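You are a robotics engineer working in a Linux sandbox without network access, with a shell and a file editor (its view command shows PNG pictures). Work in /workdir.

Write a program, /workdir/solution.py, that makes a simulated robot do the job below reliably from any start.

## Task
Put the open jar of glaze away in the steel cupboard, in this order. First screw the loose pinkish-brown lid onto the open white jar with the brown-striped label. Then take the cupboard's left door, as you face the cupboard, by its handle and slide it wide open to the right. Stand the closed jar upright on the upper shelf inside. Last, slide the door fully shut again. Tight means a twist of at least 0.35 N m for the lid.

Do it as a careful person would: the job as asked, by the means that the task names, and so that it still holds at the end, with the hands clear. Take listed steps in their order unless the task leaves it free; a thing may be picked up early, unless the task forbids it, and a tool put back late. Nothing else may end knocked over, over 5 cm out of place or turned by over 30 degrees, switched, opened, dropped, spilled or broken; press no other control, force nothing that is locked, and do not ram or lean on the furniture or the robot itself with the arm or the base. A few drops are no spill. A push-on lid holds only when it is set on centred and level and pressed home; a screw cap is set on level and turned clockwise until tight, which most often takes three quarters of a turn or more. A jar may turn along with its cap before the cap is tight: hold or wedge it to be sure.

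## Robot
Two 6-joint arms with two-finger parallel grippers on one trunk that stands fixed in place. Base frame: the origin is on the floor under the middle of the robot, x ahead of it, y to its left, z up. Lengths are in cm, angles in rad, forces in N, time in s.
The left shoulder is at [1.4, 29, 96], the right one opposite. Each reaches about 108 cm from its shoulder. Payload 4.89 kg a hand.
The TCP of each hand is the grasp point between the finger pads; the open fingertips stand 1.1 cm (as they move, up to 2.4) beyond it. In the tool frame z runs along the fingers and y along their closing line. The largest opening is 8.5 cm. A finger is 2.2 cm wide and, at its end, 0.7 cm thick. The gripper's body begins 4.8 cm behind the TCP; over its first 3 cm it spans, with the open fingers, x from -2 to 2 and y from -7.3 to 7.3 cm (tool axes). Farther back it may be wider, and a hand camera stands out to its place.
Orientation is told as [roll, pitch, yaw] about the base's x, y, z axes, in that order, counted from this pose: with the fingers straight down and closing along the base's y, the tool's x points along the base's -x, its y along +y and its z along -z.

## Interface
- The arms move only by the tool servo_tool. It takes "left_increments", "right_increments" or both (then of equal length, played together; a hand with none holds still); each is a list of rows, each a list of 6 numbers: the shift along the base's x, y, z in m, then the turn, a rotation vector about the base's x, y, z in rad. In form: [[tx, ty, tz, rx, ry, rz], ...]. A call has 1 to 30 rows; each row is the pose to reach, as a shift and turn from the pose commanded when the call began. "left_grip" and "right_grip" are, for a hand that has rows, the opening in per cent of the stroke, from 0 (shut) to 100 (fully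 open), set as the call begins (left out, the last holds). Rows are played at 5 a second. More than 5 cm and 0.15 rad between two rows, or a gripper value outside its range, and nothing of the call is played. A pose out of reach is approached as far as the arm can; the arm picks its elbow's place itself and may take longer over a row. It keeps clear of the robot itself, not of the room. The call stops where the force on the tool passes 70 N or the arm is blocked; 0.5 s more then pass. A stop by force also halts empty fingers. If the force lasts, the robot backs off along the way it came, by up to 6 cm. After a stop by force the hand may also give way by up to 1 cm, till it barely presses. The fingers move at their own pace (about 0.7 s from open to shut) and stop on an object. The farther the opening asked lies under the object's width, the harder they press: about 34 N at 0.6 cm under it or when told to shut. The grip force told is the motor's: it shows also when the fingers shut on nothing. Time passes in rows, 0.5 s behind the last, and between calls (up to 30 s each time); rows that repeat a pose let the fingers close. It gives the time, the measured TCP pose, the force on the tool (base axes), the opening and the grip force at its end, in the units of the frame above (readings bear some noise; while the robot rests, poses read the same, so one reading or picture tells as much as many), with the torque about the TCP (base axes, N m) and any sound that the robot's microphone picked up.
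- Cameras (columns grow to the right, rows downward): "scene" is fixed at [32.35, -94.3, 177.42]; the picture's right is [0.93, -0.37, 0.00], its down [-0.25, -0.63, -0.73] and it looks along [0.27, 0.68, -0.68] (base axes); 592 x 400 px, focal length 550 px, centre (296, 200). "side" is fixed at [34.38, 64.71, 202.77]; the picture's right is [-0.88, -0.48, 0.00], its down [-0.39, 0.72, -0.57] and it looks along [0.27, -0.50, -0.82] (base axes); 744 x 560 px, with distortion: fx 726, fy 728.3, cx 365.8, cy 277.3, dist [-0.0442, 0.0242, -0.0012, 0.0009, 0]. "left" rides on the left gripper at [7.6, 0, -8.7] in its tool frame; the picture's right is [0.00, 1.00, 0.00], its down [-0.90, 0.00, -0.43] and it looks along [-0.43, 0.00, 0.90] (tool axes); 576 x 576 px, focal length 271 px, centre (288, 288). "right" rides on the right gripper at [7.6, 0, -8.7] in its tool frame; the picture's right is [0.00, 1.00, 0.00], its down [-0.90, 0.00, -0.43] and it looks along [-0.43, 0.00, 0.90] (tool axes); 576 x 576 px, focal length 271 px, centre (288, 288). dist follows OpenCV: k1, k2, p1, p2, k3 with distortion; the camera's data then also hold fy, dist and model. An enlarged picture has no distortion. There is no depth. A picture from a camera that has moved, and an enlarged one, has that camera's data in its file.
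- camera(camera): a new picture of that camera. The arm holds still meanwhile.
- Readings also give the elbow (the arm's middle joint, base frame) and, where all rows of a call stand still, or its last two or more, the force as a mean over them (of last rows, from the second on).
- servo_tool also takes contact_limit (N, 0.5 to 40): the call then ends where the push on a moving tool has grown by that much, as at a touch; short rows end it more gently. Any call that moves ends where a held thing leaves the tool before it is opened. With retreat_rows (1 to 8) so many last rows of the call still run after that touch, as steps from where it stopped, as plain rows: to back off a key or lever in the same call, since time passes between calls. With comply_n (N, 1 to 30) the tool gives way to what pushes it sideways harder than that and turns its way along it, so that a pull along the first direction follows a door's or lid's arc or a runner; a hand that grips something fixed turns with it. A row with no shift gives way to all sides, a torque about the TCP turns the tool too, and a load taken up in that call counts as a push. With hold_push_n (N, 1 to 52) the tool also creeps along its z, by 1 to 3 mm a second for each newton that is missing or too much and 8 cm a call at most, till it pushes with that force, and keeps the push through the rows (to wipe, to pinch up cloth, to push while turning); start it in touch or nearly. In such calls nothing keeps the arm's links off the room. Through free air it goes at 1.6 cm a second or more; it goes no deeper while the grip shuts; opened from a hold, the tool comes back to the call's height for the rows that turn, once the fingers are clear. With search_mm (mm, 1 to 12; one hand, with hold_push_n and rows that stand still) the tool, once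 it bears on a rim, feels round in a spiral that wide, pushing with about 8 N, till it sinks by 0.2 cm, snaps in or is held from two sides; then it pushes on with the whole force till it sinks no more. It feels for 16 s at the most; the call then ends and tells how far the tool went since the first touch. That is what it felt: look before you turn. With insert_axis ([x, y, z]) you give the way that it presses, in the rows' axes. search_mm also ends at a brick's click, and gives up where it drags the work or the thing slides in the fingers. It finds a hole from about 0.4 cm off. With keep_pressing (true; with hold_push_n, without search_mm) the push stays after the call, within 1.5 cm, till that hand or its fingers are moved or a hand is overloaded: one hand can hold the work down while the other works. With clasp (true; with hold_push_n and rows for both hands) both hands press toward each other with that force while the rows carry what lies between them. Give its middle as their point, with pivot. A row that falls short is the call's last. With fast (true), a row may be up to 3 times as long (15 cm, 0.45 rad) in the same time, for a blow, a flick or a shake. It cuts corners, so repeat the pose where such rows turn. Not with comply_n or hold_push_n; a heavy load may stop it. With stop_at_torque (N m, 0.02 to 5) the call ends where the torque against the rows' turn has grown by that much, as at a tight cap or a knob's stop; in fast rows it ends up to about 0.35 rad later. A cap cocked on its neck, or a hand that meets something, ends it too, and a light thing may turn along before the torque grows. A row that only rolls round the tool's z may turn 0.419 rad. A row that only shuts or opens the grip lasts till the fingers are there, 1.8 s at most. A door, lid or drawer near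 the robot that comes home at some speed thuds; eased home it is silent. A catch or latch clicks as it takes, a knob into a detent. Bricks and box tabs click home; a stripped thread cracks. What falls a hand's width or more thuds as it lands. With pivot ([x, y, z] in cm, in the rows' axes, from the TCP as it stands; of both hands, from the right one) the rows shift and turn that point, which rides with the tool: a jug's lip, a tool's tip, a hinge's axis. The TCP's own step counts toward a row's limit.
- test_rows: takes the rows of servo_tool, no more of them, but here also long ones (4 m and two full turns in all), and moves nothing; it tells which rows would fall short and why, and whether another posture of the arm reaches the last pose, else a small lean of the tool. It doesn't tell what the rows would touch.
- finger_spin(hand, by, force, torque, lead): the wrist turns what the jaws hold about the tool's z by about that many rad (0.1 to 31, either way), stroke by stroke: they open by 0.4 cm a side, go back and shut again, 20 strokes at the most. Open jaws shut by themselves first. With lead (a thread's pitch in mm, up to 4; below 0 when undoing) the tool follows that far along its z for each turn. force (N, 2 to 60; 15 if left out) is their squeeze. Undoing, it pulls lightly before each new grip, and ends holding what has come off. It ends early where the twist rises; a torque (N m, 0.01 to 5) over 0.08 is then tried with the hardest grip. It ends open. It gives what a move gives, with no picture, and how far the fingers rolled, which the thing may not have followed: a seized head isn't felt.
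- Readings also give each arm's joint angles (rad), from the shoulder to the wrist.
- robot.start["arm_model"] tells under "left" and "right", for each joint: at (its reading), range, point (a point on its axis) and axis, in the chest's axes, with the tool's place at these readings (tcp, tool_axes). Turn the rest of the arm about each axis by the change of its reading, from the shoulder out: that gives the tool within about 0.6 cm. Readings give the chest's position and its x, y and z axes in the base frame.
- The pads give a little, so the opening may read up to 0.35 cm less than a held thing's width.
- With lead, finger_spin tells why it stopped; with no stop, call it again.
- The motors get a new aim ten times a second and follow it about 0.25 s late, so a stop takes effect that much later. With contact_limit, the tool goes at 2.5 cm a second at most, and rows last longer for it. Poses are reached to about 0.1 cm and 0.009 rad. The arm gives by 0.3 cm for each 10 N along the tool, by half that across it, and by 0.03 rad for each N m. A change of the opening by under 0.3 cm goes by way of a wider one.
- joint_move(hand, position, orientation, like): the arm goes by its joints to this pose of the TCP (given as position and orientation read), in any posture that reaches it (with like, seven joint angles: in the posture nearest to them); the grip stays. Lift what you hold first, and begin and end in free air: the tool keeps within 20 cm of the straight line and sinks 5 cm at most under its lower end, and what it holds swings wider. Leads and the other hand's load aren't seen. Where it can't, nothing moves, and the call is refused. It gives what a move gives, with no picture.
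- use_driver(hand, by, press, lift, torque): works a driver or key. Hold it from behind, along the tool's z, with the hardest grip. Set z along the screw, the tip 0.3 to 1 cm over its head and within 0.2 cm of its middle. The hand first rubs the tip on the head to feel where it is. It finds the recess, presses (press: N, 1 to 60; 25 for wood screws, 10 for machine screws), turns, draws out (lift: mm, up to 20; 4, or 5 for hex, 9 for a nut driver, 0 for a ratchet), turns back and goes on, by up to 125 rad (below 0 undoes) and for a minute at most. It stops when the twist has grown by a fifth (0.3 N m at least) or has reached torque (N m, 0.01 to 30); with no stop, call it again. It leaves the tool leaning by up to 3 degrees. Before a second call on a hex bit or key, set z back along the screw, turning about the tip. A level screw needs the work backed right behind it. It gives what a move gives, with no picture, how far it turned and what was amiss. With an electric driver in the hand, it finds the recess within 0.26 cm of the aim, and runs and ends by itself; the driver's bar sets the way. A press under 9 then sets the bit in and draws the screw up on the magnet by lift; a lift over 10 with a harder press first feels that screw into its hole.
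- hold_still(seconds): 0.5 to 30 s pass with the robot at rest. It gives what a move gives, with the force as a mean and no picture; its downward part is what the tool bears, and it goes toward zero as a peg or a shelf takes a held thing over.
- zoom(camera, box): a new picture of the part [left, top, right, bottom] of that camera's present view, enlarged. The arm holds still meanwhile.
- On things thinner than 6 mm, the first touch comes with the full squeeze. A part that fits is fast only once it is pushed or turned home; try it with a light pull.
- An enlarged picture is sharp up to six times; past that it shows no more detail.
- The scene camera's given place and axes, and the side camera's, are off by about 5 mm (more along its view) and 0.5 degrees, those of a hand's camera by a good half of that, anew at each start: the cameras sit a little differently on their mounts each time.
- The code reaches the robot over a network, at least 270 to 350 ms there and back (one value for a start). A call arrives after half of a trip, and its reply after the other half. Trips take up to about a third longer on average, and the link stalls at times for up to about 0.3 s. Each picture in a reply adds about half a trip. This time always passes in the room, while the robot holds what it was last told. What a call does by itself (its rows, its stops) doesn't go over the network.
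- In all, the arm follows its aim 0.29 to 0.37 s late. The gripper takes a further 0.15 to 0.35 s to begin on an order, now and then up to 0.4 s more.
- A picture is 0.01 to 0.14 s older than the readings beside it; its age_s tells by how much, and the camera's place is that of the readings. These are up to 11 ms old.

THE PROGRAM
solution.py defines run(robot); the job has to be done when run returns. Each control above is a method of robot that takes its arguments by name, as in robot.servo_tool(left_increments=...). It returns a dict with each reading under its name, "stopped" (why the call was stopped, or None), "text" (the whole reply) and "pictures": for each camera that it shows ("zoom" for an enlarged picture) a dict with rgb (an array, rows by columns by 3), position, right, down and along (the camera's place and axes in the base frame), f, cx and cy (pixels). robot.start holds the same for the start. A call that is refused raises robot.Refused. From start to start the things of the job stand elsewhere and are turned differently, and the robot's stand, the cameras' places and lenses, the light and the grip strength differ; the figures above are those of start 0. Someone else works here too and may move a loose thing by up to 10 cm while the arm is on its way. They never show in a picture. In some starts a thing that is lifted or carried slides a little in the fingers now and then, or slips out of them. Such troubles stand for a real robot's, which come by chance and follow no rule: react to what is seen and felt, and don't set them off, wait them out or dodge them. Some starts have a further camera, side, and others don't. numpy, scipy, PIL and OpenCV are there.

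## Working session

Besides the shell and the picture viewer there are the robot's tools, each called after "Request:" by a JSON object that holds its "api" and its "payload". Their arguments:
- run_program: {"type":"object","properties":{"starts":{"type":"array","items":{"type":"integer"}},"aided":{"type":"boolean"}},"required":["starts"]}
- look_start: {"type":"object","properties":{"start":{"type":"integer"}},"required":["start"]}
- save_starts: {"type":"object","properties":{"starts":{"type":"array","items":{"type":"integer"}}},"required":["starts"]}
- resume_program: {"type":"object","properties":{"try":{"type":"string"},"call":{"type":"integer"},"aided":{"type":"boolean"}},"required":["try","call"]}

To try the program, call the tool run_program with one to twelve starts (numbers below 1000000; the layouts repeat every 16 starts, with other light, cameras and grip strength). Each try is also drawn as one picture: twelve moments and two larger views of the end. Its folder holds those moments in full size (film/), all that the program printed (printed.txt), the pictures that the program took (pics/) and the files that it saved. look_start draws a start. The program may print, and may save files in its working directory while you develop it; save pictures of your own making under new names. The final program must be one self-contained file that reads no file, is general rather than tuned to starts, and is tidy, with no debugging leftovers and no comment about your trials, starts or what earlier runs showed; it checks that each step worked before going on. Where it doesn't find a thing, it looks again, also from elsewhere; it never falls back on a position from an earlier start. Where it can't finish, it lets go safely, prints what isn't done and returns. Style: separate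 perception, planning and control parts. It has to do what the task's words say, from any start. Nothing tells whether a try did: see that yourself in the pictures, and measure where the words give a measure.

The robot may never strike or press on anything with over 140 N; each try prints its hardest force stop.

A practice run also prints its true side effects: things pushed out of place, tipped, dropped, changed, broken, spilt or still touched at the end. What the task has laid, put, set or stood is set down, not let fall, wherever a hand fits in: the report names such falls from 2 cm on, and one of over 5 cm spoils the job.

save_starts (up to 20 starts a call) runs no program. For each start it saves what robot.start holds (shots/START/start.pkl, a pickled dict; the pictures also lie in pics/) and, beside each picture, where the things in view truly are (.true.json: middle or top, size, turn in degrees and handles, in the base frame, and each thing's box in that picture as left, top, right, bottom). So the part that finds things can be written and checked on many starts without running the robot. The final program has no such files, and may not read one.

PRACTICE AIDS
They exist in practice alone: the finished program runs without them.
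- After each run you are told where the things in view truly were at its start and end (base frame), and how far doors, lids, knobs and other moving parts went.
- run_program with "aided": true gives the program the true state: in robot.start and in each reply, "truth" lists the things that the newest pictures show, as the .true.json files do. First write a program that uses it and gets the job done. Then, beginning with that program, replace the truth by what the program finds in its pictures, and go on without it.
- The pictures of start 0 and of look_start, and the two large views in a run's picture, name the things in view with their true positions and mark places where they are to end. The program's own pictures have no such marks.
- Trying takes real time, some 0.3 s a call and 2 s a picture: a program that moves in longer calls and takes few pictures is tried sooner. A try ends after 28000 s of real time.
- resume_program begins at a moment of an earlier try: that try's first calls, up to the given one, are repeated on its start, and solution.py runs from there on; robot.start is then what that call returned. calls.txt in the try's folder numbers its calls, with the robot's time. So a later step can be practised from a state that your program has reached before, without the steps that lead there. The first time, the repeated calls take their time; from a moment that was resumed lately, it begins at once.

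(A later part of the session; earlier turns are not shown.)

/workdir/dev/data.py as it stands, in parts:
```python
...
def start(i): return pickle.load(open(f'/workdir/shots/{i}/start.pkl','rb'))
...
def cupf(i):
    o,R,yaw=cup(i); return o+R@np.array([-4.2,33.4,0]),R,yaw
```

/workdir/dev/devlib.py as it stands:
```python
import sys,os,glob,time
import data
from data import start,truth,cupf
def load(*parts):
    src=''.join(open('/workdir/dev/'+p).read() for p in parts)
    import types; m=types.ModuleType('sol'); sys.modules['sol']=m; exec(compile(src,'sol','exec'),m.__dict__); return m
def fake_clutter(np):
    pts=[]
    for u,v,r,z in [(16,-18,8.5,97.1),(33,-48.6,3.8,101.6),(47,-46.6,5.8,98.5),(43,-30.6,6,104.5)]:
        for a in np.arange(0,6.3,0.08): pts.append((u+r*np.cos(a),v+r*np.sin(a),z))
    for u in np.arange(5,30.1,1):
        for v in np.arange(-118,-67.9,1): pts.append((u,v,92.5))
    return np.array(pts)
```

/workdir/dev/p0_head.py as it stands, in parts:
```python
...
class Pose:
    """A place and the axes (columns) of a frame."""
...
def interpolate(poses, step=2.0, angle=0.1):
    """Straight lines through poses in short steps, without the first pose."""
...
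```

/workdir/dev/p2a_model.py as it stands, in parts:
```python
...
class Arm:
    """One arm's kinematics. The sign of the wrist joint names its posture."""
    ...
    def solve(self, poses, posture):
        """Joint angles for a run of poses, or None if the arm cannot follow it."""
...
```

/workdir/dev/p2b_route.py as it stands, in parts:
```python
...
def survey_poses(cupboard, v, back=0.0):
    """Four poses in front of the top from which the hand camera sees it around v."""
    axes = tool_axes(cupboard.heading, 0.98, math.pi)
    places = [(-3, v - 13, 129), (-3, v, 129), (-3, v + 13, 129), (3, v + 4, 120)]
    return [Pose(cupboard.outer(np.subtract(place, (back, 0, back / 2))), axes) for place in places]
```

View /workdir/view/m.png

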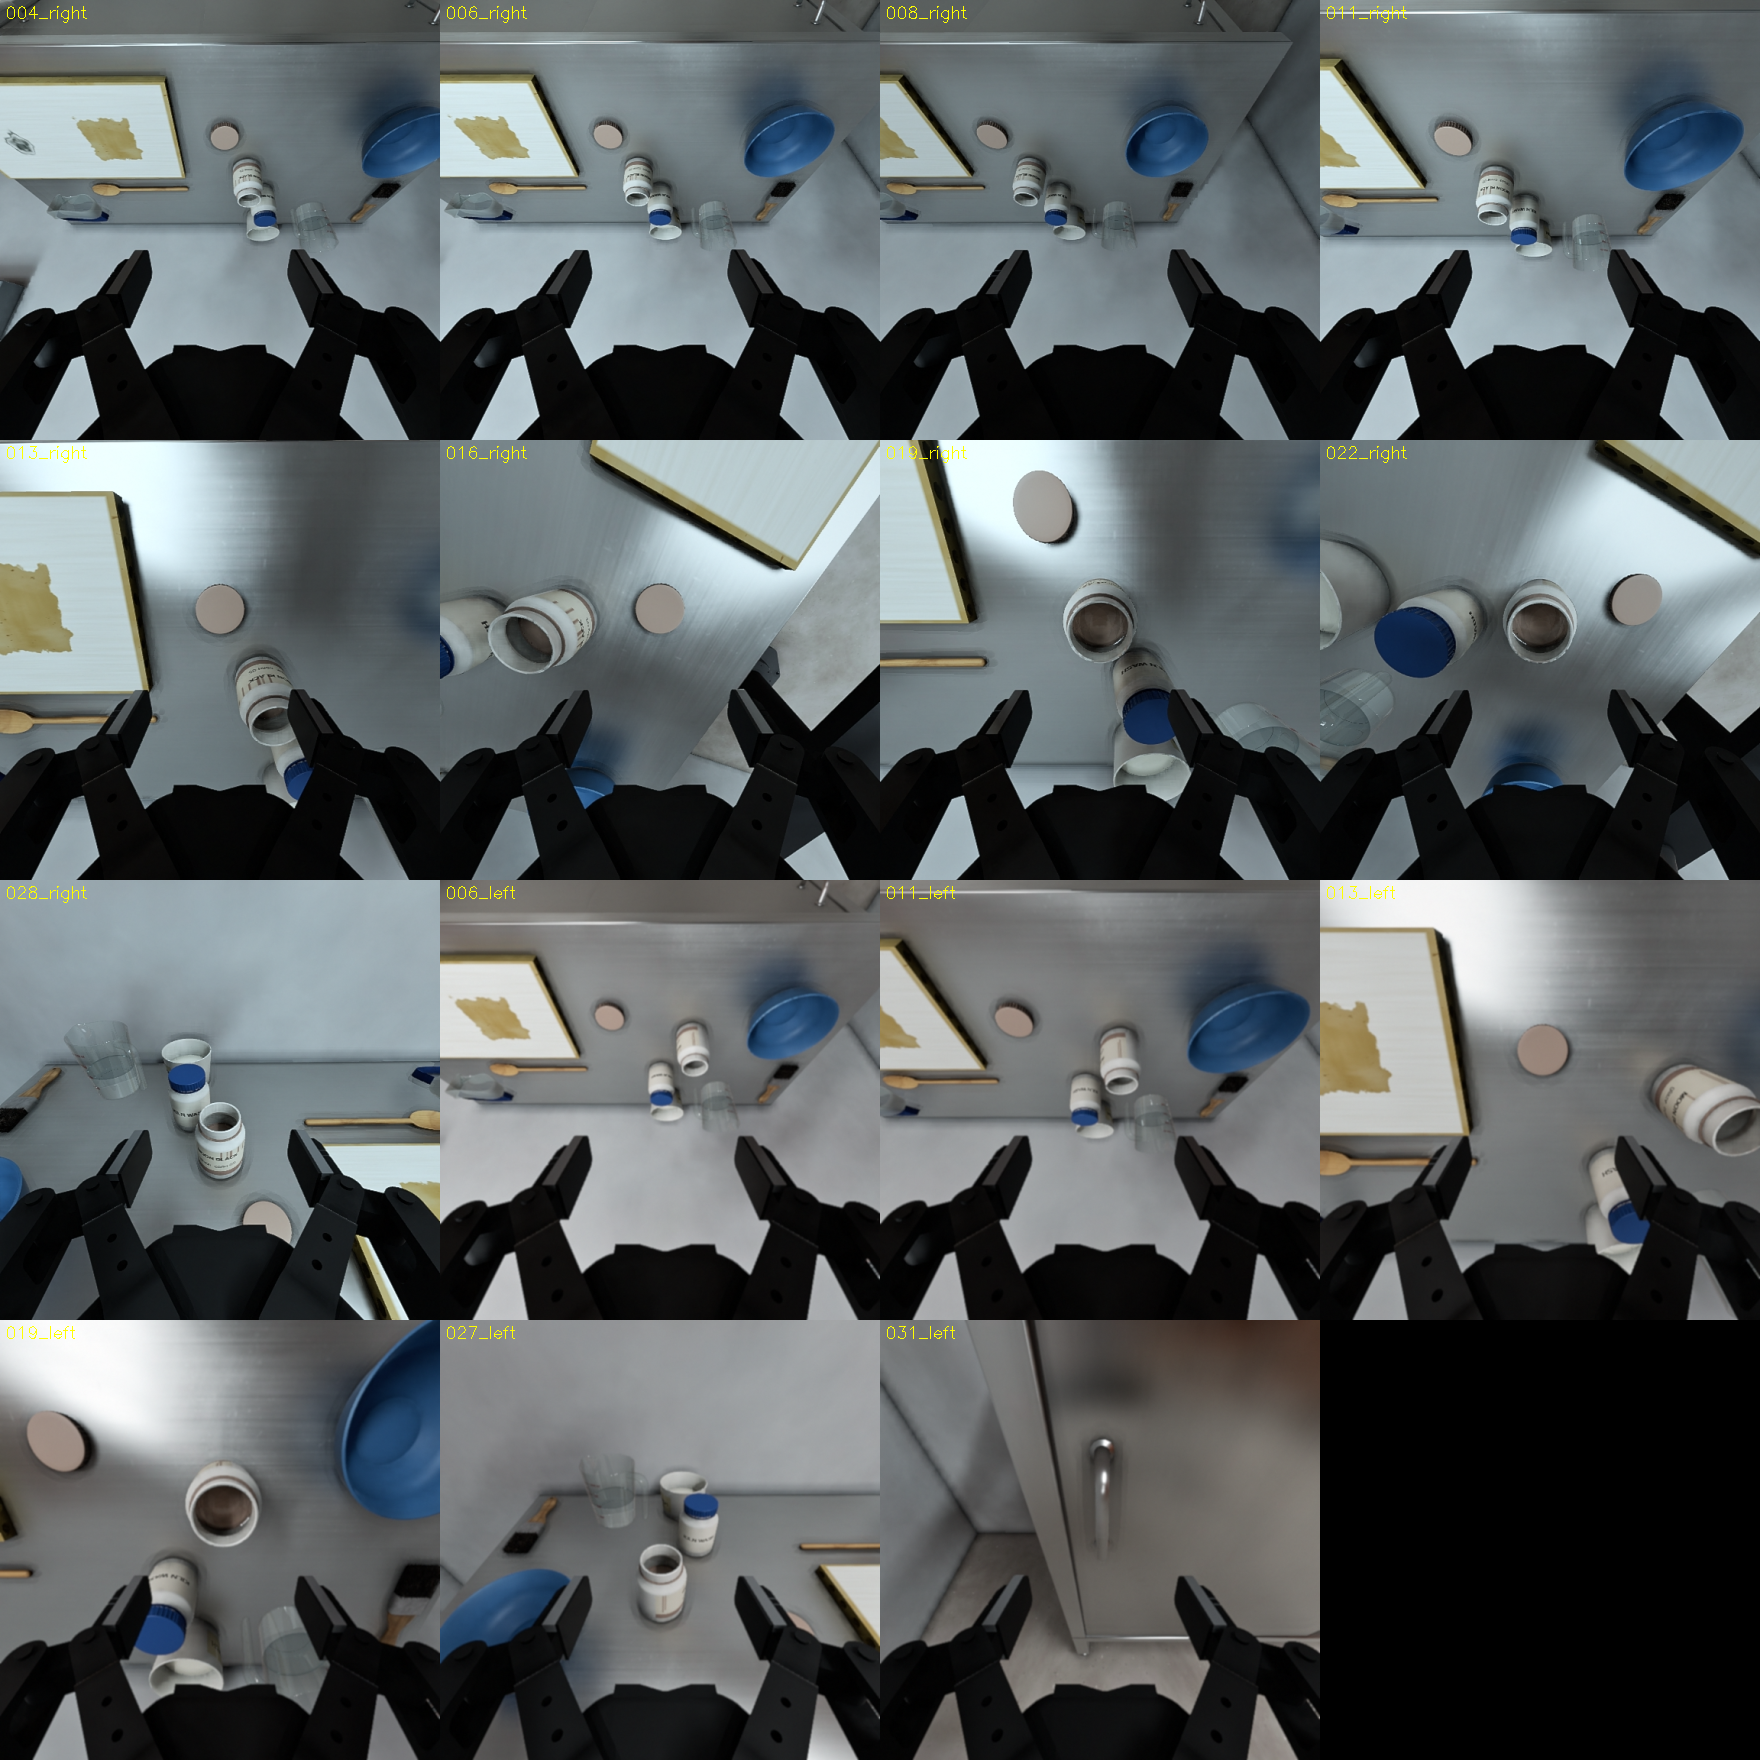

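```bash
cd /workdir/dev; sed -i 's/tool_axes(cupboard.heading, 0.98, math.pi)/tool_axes(cupboard.heading, 1.06, math.pi)/; s/places = \[(-3, v - 13, 129), (-3, v, 129), (-3, v + 13, 129), (3, v + 4, 120)\]/places = [(-3, v - 14, 128), (-3, v, 129), (-4, v + 14, 127), (4, v + 3, 120)]/' p2b_route.py; cat p0_head.py p2a_model.py p2b_route.py p3_control.py ex5.py > ../solution.py; python3 - <<'EOF'
import sys; sys.path.insert(0,'/workdir/dev')
from devlib import *
S=load('p0_head.py','p2a_model.py','p2b_route.py'); globals().update(vars(S))
for i in range(16):
    s=start(i); o,R,yaw=cupf(i); C=Pose(o,R)
    print(i,[(n,Arm(n,s).solve(interpolate(survey_poses(C,-45)),1) is not None) for n in ('left','right')],end='; ')
EOF
```

```text
0 [('left', False), ('right', True)]; 1 [('left', False), ('right', True)]; 2 [('left', True), ('right', False)]; 3 [('left', False), ('right', True)]; 4 [('left', False), ('right', True)]; 5 [('left', False), ('right', True)]; 6 [('left', False), ('right', True)]; 7 [('left', False), ('right', True)]; 8 [('left', False), ('right', True)]; 9 [('left', False), ('right', True)]; 10 [('left', False), ('right', True)]; 11 [('left', False), ('right', True)]; 12 [('left', False), ('right', True)]; 13 [('left', False), ('right', True)]; 14 [('left', False), ('right', True)]; 15 [('left', False), ('right', True)]; 
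```

Request:
{"api": "run_program", "payload": {"starts": [16,19,20,27,28,29,33,34,38,46,47,56], "aided": true}}

```text
start 16: the program ran to its end; ended at 57 s after 23 calls; force stops 0; side effects: none; picture: runs/010_start16/film.png
truly, at the start (base frame, cm): glaze jar middle [86.5, -14.9, 95.6], turned 158.0 degrees; left glaze cupboard sliding door middle [74.2, -3.4, 52.8], slid to 0.0 (shut 0.0, open 44.0)
truly, at the end (base frame, cm): glaze jar middle [86.5, -14.9, 95.6], turned 158.0 degrees; left glaze cupboard sliding door middle [74.2, -3.4, 52.8], slid to 0.0 (shut 0.0, open 44.0); rinsing bowl middle [86.0, 12.0, 93.6], turned 180.0 degrees
truly, parts that move: left glaze cupboard sliding door slides from 0 (shut) to 440 (open) mm: 0 at the start, 0 to 0 on the way, 0 at the end
route [2] 0.04 None [-0.002 -0.001 -0.002 -0.003 -0.002 -0.002] 4.0
route [2] 0.03 None [-0.001  0.005 -0.011 -0.014 -0.001 -0.003] 6.2
None
None
None
route [2] 0.03 None [-0.003  0.007 -0.016 -0.01  -0.006 -0.   ] 17.7
route [8] 0.1 None [ 0.002 -0.     0.001  0.     0.003 -0.   ] 23.5
route [10] 0.09 None [ 0.001  0.003 -0.003 -0.    -0.001 -0.   ] 29.5
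route [8] 0.09 None [ 0.     0.005 -0.01  -0.005 -0.002  0.001] 35.2
route [8, 2] 0.18 None [-0.001 -0.002  0.002  0.003  0.002  0.001] 48.8
route [9] 0.13 None [ 0.001 -0.     0.005  0.011  0.    -0.004] 55.6

start 19: the program ran to its end; ended at 57 s after 23 calls; force stops 0; side effects: none; picture: runs/010_start19/film.png
truly, at the start (base frame, cm): glaze jar middle [99.0, -26.6, 95.6], turned 102.0 degrees; left glaze cupboard sliding door middle [84.2, -13.4, 52.8], slid to 0.0 (shut 0.0, open 44.0)
truly, at the end (base frame, cm): glaze jar middle [99.0, -26.6, 95.6], turned 102.0 degrees; left glaze cupboard sliding door middle [84.2, -13.4, 52.8], slid to 0.0 (shut 0.0, open 44.0); rinsing bowl middle [96.0, 2.0, 93.6], turned -180.0 degrees
truly, parts that move: left glaze cupboard sliding door slides from 0 (shut) to 440 (open) mm: 0 at the start, 0 to 0 on the way, 0 at the end
route [2] 0.03 None [-0.004 -0.001 -0.002 -0.004 -0.004 -0.007] 3.9
route [2] 0.03 None [-0.     0.003 -0.004 -0.006  0.001 -0.002] 7.0
None
None
None
route [2] 0.02 None [ 0.     0.005 -0.015 -0.012  0.001 -0.003] 18.1
route [7] 0.08 None [-0.    -0.003  0.007  0.005 -0.004 -0.001] 23.8
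route [9] 0.08 None [-0.001 -0.013  0.025  0.018 -0.001 -0.   ] 29.5
route [7] 0.08 None [-0.001  0.002 -0.004 -0.003 -0.002 -0.002] 35.2
route [10, 2] 0.19 None [-0.     0.002 -0.006 -0.008  0.    -0.   ] 48.8
route [10] 0.15 None [ 0.001 -0.003 -0.002 -0.    -0.002 -0.007] 55.8

start 20: the program ran to its end; ended at 53 s after 23 calls; force stops 0; side effects: none; picture: runs/010_start20/film.png
truly, at the start (base frame, cm): glaze jar middle [80.6, -18.3, 95.6], turned 40.0 degrees; left glaze cupboard sliding door middle [79.2, -8.4, 52.8], slid to 0.0 (shut 0.0, open 44.0)
truly, at the end (base frame, cm): glaze jar middle [80.6, -18.3, 95.6], turned 40.0 degrees; left glaze cupboard sliding door middle [79.2, -8.4, 52.8], slid to 0.0 (shut 0.0, open 44.0); rinsing bowl middle [91.0, 7.0, 93.6], turned 180.0 degrees
truly, parts that move: left glaze cupboard sliding door slides from 0 (shut) to 440 (open) mm: 0 at the start, 0 to 0 on the way, 0 at the end
route [2] 0.04 None [ 0.005  0.003  0.003  0.006 -0.002  0.   ] 3.7
route [2] 0.03 None [ 0.002  0.001 -0.002 -0.006 -0.004 -0.001] 6.3
None
None
None
route [2] 0.03 None [ 0.001 -0.009  0.015  0.008  0.001  0.002] 17.2
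route [7] 0.09 None [ 0.    -0.003  0.005  0.003 -0.002 -0.004] 22.8
route [8] 0.08 None [ 0.001  0.007 -0.013 -0.009  0.     0.001] 28.4
route [8] 0.07 None [ 0.001  0.005 -0.01  -0.009  0.    -0.   ] 34.0
route [10, 2] 0.15 None [ 0.004  0.003  0.001  0.005 -0.005 -0.001] 46.9
route [9] 0.13 None [-0.001 -0.002  0.001  0.     0.    -0.003] 52.8

start 27: the program ran to its end; ended at 56 s after 23 calls; force stops 0; side effects: none; picture: runs/010_start27/film.png
truly, at the start (base frame, cm): glaze jar middle [65.1, -29.4, 95.6], turned 49.0 degrees; left glaze cupboard sliding door middle [64.2, -3.4, 52.8], slid to 0.0 (shut 0.0, open 44.0); rinsing bowl middle [76.0, 12.0, 93.6], turned -180.0 degrees; lid middle [77.0, -27.0, 90.7], turned -180.0 degrees
truly, at the end (base frame, cm): glaze jar middle [65.1, -29.4, 95.6], turned 49.0 degrees; left glaze cupboard sliding door middle [64.2, -3.4, 52.8], slid to 0.0 (shut 0.0, open 44.0); rinsing bowl middle [76.0, 12.0, 93.6], turned -180.0 degrees
truly, parts that move: left glaze cupboard sliding door slides from 0 (shut) to 440 (open) mm: 0 at the start, 0 to 0 on the way, 0 at the end
route [2] 0.03 None [ 0.008  0.001  0.    -0.001  0.002  0.003] 4.0
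route [2] 0.03 None [-0.002  0.003 -0.004 -0.005  0.001 -0.003] 6.6
None
None
None
route [2] 0.03 None [ 0.001  0.001 -0.006 -0.001  0.    -0.003] 17.8
route [8] 0.07 None [ 0.001 -0.003  0.003  0.004  0.     0.001] 23.5
route [8] 0.09 None [-0.001 -0.004  0.004  0.003 -0.002 -0.004] 29.1
route [7] 0.07 None [ 0.002 -0.     0.001 -0.001  0.003 -0.   ] 34.9
route [10, 2] 0.15 None [ 0.006  0.004  0.001  0.008 -0.009  0.001] 48.1
route [10] 0.23 None [-0.001  0.002 -0.002  0.006 -0.001 -0.006] 55.2

start 28: the program ran to its end; ended at 49 s after 21 calls; force stops 0; side effects: none; picture: runs/010_start28/film.png
truly, at the start (base frame, cm): glaze jar middle [89.1, -5.1, 95.6], turned 88.0 degrees; left glaze cupboard sliding door middle [59.2, -8.4, 52.8], slid to 0.0 (shut 0.0, open 44.0); lid middle [72.0, -32.0, 90.7], turned -180.0 degrees; rinsing bowl middle [71.0, 7.0, 93.6], turned -180.0 degrees
truly, at the end (base frame, cm): glaze jar middle [89.1, -5.1, 95.6], turned 88.0 degrees; left glaze cupboard sliding door middle [59.2, -8.4, 52.8], slid to 0.0 (shut 0.0, open 44.0); rinsing bowl middle [71.0, 7.0, 93.6], turned -180.0 degrees; lid middle [95.0, -20.0, 100.9], turned -90.0 degrees; kiln wash jar middle [95.0, -20.0, 95.6], turned -90.0 degrees; measuring jug middle [105.0, -2.0, 97.2], turned -120.0 degrees; lid middle [72.0, -32.0, 90.7], turned -180.0 degrees; paint brush middle [100.0, 19.0, 90.8], turned -180.0 degrees; kiln wash pot middle [109.0, -18.0, 94.3], turned 180.0 degrees
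truly, parts that move: left glaze cupboard sliding door slides from 0 (shut) to 440 (open) mm: 0 at the start, 0 to 0 on the way, 0 at the end
route [2] 0.04 None [ 0.001 -0.001 -0.007 -0.008 -0.004 -0.003] 4.0
route [2] 0.02 None [-0.002  0.001  0.003  0.004 -0.003 -0.003] 6.2
None
None
None
route [2] 0.04 None [-0.001  0.003 -0.001 -0.     0.    -0.002] 17.4
route [7] 0.09 None [0.001 0.001 0.001 0.002 0.    0.001] 23.2
route [7] 0.13 None [ 0.001  0.01  -0.014 -0.007  0.002 -0.   ] 29.0
route [7] 0.1 None [-0.001 -0.003  0.006  0.002 -0.001  0.001] 34.7
route [2, 2] 0.13 None [-0.007 -0.006  0.006  0.     0.011 -0.003] 48.5

start 29: the program ran to its end; ended at 53 s after 23 calls; force stops 0; side effects: none; picture: runs/010_start29/film.png
truly, at the start (base frame, cm): glaze jar middle [78.0, -24.6, 95.6], turned 167.0 degrees; left glaze cupboard sliding door middle [79.2, -3.4, 52.8], slid to 0.0 (shut 0.0, open 44.0)
truly, at the end (base frame, cm): glaze jar middle [78.0, -24.6, 95.6], turned 167.0 degrees; left glaze cupboard sliding door middle [79.2, -3.4, 52.8], slid to 0.0 (shut 0.0, open 44.0); rinsing bowl middle [91.0, 12.0, 93.6], turned -180.0 degrees
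truly, parts that move: left glaze cupboard sliding door slides from 0 (shut) to 440 (open) mm: 0 at the start, 0 to 0 on the way, 0 at the end
route [2] 0.03 None [-0.004 -0.004  0.003  0.003 -0.004 -0.005] 4.1
route [2] 0.03 None [ 0.001  0.     0.002  0.002 -0.     0.002] 7.0
None
None
None
route [2] 0.02 None [-0.001  0.005 -0.006 -0.002  0.001 -0.003] 17.4
route [8] 0.09 None [ 0.002  0.006 -0.01  -0.006  0.004 -0.003] 22.9
route [8] 0.08 None [ 0.002 -0.002  0.008  0.009  0.003  0.004] 28.3
route [8] 0.08 None [ 0.001  0.004 -0.006 -0.004  0.002  0.001] 33.7
route [7, 2] 0.15 None [-0.002 -0.002  0.004  0.005 -0.    -0.002] 46.2
route [9] 0.16 None [ 0.     0.002 -0.001  0.005 -0.001 -0.005] 52.7

start 33: the program ran to its end; ended at 56 s after 23 calls; force stops 0; side effects: none; picture: runs/010_start33/film.png
truly, at the start (base frame, cm): glaze jar middle [84.9, -26.4, 95.6], turned -5.0 degrees; left glaze cupboard sliding door middle [84.2, -8.4, 52.8], slid to 0.0 (shut 0.0, open 44.0)
truly, at the end (base frame, cm): glaze jar middle [84.9, -26.4, 95.6], turned -5.0 degrees; left glaze cupboard sliding door middle [84.2, -8.4, 52.8], slid to 0.0 (shut 0.0, open 44.0); rinsing bowl middle [96.0, 7.0, 93.6], turned 180.0 degrees
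truly, parts that move: left glaze cupboard sliding door slides from 0 (shut) to 440 (open) mm: 0 at the start, 0 to 0 on the way, 0 at the end
route [2] 0.04 None [ 0.003  0.006 -0.004  0.001 -0.005  0.007] 4.2
route [2] 0.03 None [ 0.001 -0.001 -0.001 -0.006  0.001  0.001] 6.9
None
None
None
route [2] 0.03 None [-0.001 -0.009  0.019  0.011  0.002 -0.002] 18.1
route [8] 0.09 None [ 0.    -0.002  0.004  0.004  0.004  0.002] 23.9
route [9] 0.07 None [ 0.001  0.01  -0.02  -0.012 -0.002 -0.001] 29.7
route [8] 0.09 None [ 0.    -0.002  0.004  0.005 -0.002 -0.001] 35.4
route [10, 2] 0.15 None [ 0.     0.001 -0.003 -0.003  0.002 -0.003] 48.5
route [9] 0.13 None [-0.     0.008 -0.013 -0.006 -0.    -0.003] 55.2

start 34: the program ran to its end; ended at 57 s after 24 calls; force stops 0; side effects: none; picture: runs/010_start34/film.png
truly, at the start (base frame, cm): glaze jar middle [63.7, 88.6, 95.6], turned 62.0 degrees; left glaze cupboard sliding door middle [47.8, 78.3, 52.8], slid to 0.0 (shut 0.0, open 44.0); rinsing bowl middle [45.2, 97.6, 93.6], turned -135.0 degrees
truly, at the end (base frame, cm): glaze jar middle [63.7, 88.6, 95.6], turned 62.0 degrees; left glaze cupboard sliding door middle [47.8, 78.3, 52.8], slid to 0.0 (shut 0.0, open 44.0); rinsing bowl middle [45.2, 97.6, 93.6], turned -135.0 degrees
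truly, parts that move: left glaze cupboard sliding door slides from 0 (shut) to 440 (open) mm: 0 at the start, 0 to 0 on the way, 0 at the end
route [2] 0.04 None [ 0.001  0.006 -0.007 -0.006  0.     0.003] 4.9
route [2] 0.03 None [ 0.006  0.002 -0.004 -0.002  0.004  0.004] 9.2
None
None
None
route [2] 0.04 None [-0.002 -0.001  0.003  0.005  0.002  0.   ] 19.9
route [7] 0.09 None [-0.001 -0.003  0.004  0.005 -0.004 -0.002] 25.5
route [8] 0.11 None [ 0.     0.001  0.     0.003 -0.004  0.002] 31.0
route [7] 0.1 None [-0.003  0.002 -0.004 -0.005 -0.004 -0.003] 36.6
route [10, 2] 0.15 None [ 0.006 -0.003  0.004  0.006 -0.006  0.   ] 47.2
route [9] 0.25 None [-0.002 -0.001  0.002  0.001  0.001 -0.003] 56.3

start 38: the program ran to its end; ended at 53 s after 23 calls; force stops 0; side effects: none; picture: runs/010_start38/film.png
truly, at the start (base frame, cm): glaze jar middle [78.0, -8.1, 95.6], turned -3.0 degrees; left glaze cupboard sliding door middle [74.2, -8.4, 52.8], slid to 0.0 (shut 0.0, open 44.0); lid middle [87.0, -32.0, 90.7], turned 180.0 degrees; rinsing bowl middle [86.0, 7.0, 93.6], turned 180.0 degrees
truly, at the end (base frame, cm): glaze jar middle [78.0, -8.1, 95.6], turned -3.0 degrees; left glaze cupboard sliding door middle [74.2, -8.4, 52.8], slid to 0.0 (shut 0.0, open 44.0); rinsing bowl middle [86.0, 7.0, 93.6], turned 180.0 degrees
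truly, parts that move: left glaze cupboard sliding door slides from 0 (shut) to 440 (open) mm: 0 at the start, 0 to 0 on the way, 0 at the end
route [2] 0.08 None [-0.002  0.003  0.    -0.003 -0.004 -0.007] 3.5
route [2] 0.03 None [-0.001 -0.002  0.005 -0.003 -0.004 -0.004] 5.7
None
None
None
route [2] 0.02 None [ 0.     0.004 -0.008 -0.006  0.    -0.   ] 16.8
route [7] 0.07 None [ 0.001  0.    -0.001  0.001 -0.002 -0.005] 22.4
route [7] 0.08 None [ 0.001  0.002 -0.001 -0.002  0.002  0.003] 28.0
route [8] 0.09 None [-0.001  0.002 -0.003 -0.    -0.004 -0.003] 33.7
route [10, 2] 0.17 None [-0.003 -0.002  0.004  0.007  0.007 -0.001] 46.7
route [8] 0.12 None [ 0.001  0.001  0.003  0.013  0.001 -0.004] 52.6

start 46: the program ran to its end; ended at 57 s after 24 calls; force stops 0; side effects: none; picture: runs/010_start46/film.png
truly, at the start (base frame, cm): glaze jar middle [85.8, -19.3, 95.6], turned -96.0 degrees; left glaze cupboard sliding door middle [64.2, -13.4, 52.8], slid to 0.0 (shut 0.0, open 44.0); rinsing bowl middle [76.0, 2.0, 93.6], turned -180.0 degrees; lid middle [77.0, -37.0, 90.7], turned -180.0 degrees
truly, at the end (base frame, cm): glaze jar middle [85.8, -19.3, 95.6], turned -96.0 degrees; left glaze cupboard sliding door middle [64.2, -13.4, 52.8], slid to 0.0 (shut 0.0, open 44.0); rinsing bowl middle [76.0, 2.0, 93.6], turned -180.0 degrees
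truly, parts that move: left glaze cupboard sliding door slides from 0 (shut) to 440 (open) mm: 0 at the start, 0 to 0 on the way, 0 at the end
route [2] 0.04 None [-0.002  0.001  0.    -0.001 -0.002 -0.003] 4.2
route [2] 0.03 None [-0.002 -0.003 -0.    -0.004 -0.003  0.002] 6.4
None
None
None
route [2] 0.04 None [ 0.001  0.001 -0.003 -0.002  0.002 -0.001] 17.3
route [8] 0.1 None [-0.002 -0.001  0.004  0.004 -0.002  0.001] 22.8
route [10] 0.12 None [-0.    -0.003  0.007  0.007  0.003  0.   ] 28.4
route [7] 0.09 None [-0.002 -0.001  0.002  0.    -0.004  0.001] 34.0
route [10, 2] 0.16 None [-0.004 -0.002  0.003  0.004  0.009 -0.   ] 46.6
route [11] 0.25 None [-0.    -0.     0.003 -0.001 -0.002  0.005] 56.5

start 47: the program ran to its end; ended at 54 s after 23 calls; force stops 0; side effects: none; picture: runs/010_start47/film.png
truly, at the start (base frame, cm): glaze jar middle [80.4, -12.8, 95.6], turned -88.0 degrees; left glaze cupboard sliding door middle [79.2, -13.4, 52.8], slid to 0.0 (shut 0.0, open 44.0)
truly, at the end (base frame, cm): glaze jar middle [80.4, -12.8, 95.6], turned -88.0 degrees; left glaze cupboard sliding door middle [79.2, -13.4, 52.8], slid to 0.0 (shut 0.0, open 44.0); rinsing bowl middle [91.0, 2.0, 93.6], turned 180.0 degrees
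truly, parts that move: left glaze cupboard sliding door slides from 0 (shut) to 440 (open) mm: 0 at the start, 0 to 0 on the way, 0 at the end
route [2] 0.05 None [-0.004  0.001 -0.002 -0.004 -0.005 -0.007] 3.8
route [2] 0.04 None [-0.001  0.003  0.    -0.001  0.001 -0.001] 6.3
None
None
None
route [2] 0.04 None [ 0.     0.006 -0.007  0.002  0.001 -0.002] 17.6
route [8] 0.09 None [-0.    -0.001  0.002  0.004 -0.001 -0.003] 23.3
route [8] 0.09 None [ 0.     0.004 -0.009 -0.004  0.002  0.   ] 29.1
route [8] 0.09 None [-0.001  0.002 -0.002  0.001  0.    -0.004] 34.8
route [10, 2] 0.15 None [-0.001 -0.003  0.001  0.002  0.004 -0.002] 47.8
route [8] 0.12 None [-0.001 -0.001 -0.004 -0.007  0.001  0.003] 53.8

start 56: the program ran to its end; ended at 53 s after 23 calls; force stops 0; side effects: none; picture: runs/010_start56/film.png
truly, at the start (base frame, cm): glaze jar middle [85.6, -17.9, 95.6], turned -3.0 degrees; left glaze cupboard sliding door middle [79.2, -8.4, 52.8], slid to 0.0 (shut 0.0, open 44.0)
truly, at the end (base frame, cm): glaze jar middle [85.6, -17.9, 95.6], turned -3.0 degrees; left glaze cupboard sliding door middle [79.2, -8.4, 52.8], slid to 0.0 (shut 0.0, open 44.0); rinsing bowl middle [91.0, 7.0, 93.6], turned -180.0 degrees
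truly, parts that move: left glaze cupboard sliding door slides from 0 (shut) to 440 (open) mm: 0 at the start, 0 to 0 on the way, 0 at the end
route [2] 0.03 None [ 0.001 -0.001 -0.002 -0.003 -0.004  0.002] 4.1
route [2] 0.03 None [ 0.004  0.001 -0.003 -0.007  0.005  0.002] 6.7
None
None
None
route [2] 0.02 None [ 0.001  0.004 -0.01  -0.011 -0.001 -0.004] 17.5
route [7] 0.07 None [ 0.     0.003 -0.009 -0.007  0.002 -0.   ] 23.0
route [8] 0.07 None [ 0.    -0.006  0.015  0.009 -0.001 -0.003] 28.5
route [7] 0.09 None [-0.001 -0.     0.003  0.003  0.     0.003] 34.0
route [10, 2] 0.19 None [-0.005 -0.004  0.005  0.005  0.004 -0.005] 46.7
route [9] 0.12 None [-0.003 -0.002  0.005  0.006  0.002 -0.001] 52.9
```

```bash
cd /workdir; ls; ls dev; wc -l dev/*.py; cat dev/p0_head.py
```

```text
dev
pics
runs
shots
solution.py
start0
view
base.py
data.py
devlib.py
ex1.py
ex2.py
ex3.py
ex4.py
ex5.py
mont.py
p0_head.py
p2a_model.py
p2b_route.py
p3_control.py
t1.py
t2.py
t3.py
t4.py
   92 dev/base.py
   20 dev/data.py
   13 dev/devlib.py
   26 dev/ex1.py
   49 dev/ex2.py
   22 dev/ex3.py
   34 dev/ex4.py
   31 dev/ex5.py
   13 dev/mont.py
  124 dev/p0_head.py
  209 dev/p2a_model.py
  103 dev/p2b_route.py
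  107 dev/p3_control.py
   22 dev/t1.py
   41 dev/t2.py
   29 dev/t3.py
   27 dev/t4.py
  962 total
"""Screw the lid onto the glaze jar and put the jar away in the steel cupboard.

The program has four parts: perception (pictures to places), planning (places to
clear arm paths), control (paths to robot calls) and the job, which strings the
steps together and checks each one. Lengths are in cm and angles in rad.
"""

import itertools
import math
from dataclasses import dataclass, field, replace

import cv2
import numpy as np
from scipy import ndimage, optimize
from scipy.spatial.transform import Rotation

# ----------------------------------------------------------------------------
# Shapes of the things. The cupboard's axes start on the floor under the front
# left corner of its top: u runs into the cupboard, v to the left, z up.
# ----------------------------------------------------------------------------

TOP_Z = 90.0
TOP_DEPTH, TOP_WIDTH = 60.0, 120.0
APRON_Z = 86.0
LINTEL_Z = 84.0
FRONT_U = 3.0
POST_V = (-1.5, -5.0)
DOOR_WIDTH = 56.8
DOOR_TRAVEL = 44.0
HANDLE = np.array([-0.6, -9.0, 63.0])
HANDLE_RADIUS = 0.56
SHELF_U, SHELF_Z = 9.5, 55.0

JAR_RADIUS, JAR_HEIGHT = 3.78, 11.3
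RIM_RADII = (2.66, 2.93)
LID_RADIUS, LID_HEIGHT = 3.2, 1.5
CLOSED_HEIGHT = 11.62

FULL_OPENING = 8.5
UP = np.array([0.0, 0.0, 1.0])
FINGERS_DOWN = np.diag([-1.0, 1.0, -1.0])


class Unfinished(Exception):
    """The job cannot go on; the message says why."""


def turn(axis, angle):
    """The matrix of a turn about a unit axis."""
    return Rotation.from_rotvec(np.asarray(axis, float) * angle).as_matrix()


def turn_between(start, end):
    """The rotation vector, in base axes, that takes one orientation to another."""
    return Rotation.from_matrix(end @ start.T).as_rotvec()


def level(heading):
    """The level unit vector with this heading."""
    return np.array([math.cos(heading), math.sin(heading), 0.0])


def tool_axes(heading, pitch, roll=0.0):
    """Fingers along a heading, pitched down; with no roll the camera is on top."""
    z = math.cos(pitch) * level(heading) - math.sin(pitch) * UP
    x = math.sin(pitch) * level(heading) + math.cos(pitch) * UP
    return np.column_stack([x, np.cross(z, x), z]) @ turn(UP, roll)


def at_height(point, z):
    return np.array([point[0], point[1], z], float)


def fingertip_reach(opening):
    """How far the fingertips stand beyond the TCP at an opening."""
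    link, spread = 5.715, 3.75
    side = spread - (FULL_OPENING - opening) / 2
    return 1.1 + math.sqrt(link ** 2 - side ** 2) - math.sqrt(link ** 2 - spread ** 2)


@dataclass(frozen=True)
class Pose:
    """A place and the axes (columns) of a frame."""

    point: np.ndarray
    axes: np.ndarray

    def outer(self, points):
        return np.asarray(points, float) @ self.axes.T + self.point

    def inner(self, points):
        return (np.asarray(points, float) - self.point) @ self.axes

    def shifted(self, shift):
        return Pose(self.point + shift, self.axes)

    def backed(self, distance):
        return self.shifted(-distance * self.axes[:, 2])

    def turned(self, angle, centre):
        """This pose after a turn about the upright line through a point."""
        rotation = turn(UP, angle)
        return Pose(centre + rotation @ (self.point - centre), rotation @ self.axes)

    @property
    def heading(self):
        return math.atan2(self.axes[1, 0], self.axes[0, 0])


def floor_pose(x, y, heading):
    return Pose(np.array([x, y, 0.0]), turn(UP, heading))


def interpolate(poses, step=2.0, angle=0.1):
    """Straight lines through poses in short steps, without the first pose."""
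    steps = []
    for start, end in zip(poses, poses[1:]):
        shift, swing = end.point - start.point, turn_between(start.axes, end.axes)
        count = max(1, math.ceil(np.linalg.norm(shift) / step),
                    math.ceil(np.linalg.norm(swing) / angle))
        shares = np.arange(1, count + 1)[:, None] / count
        turns = Rotation.from_rotvec(shares * swing).as_matrix() @ start.axes
        steps += map(Pose, start.point + shares * shift, turns)
    return steps
```

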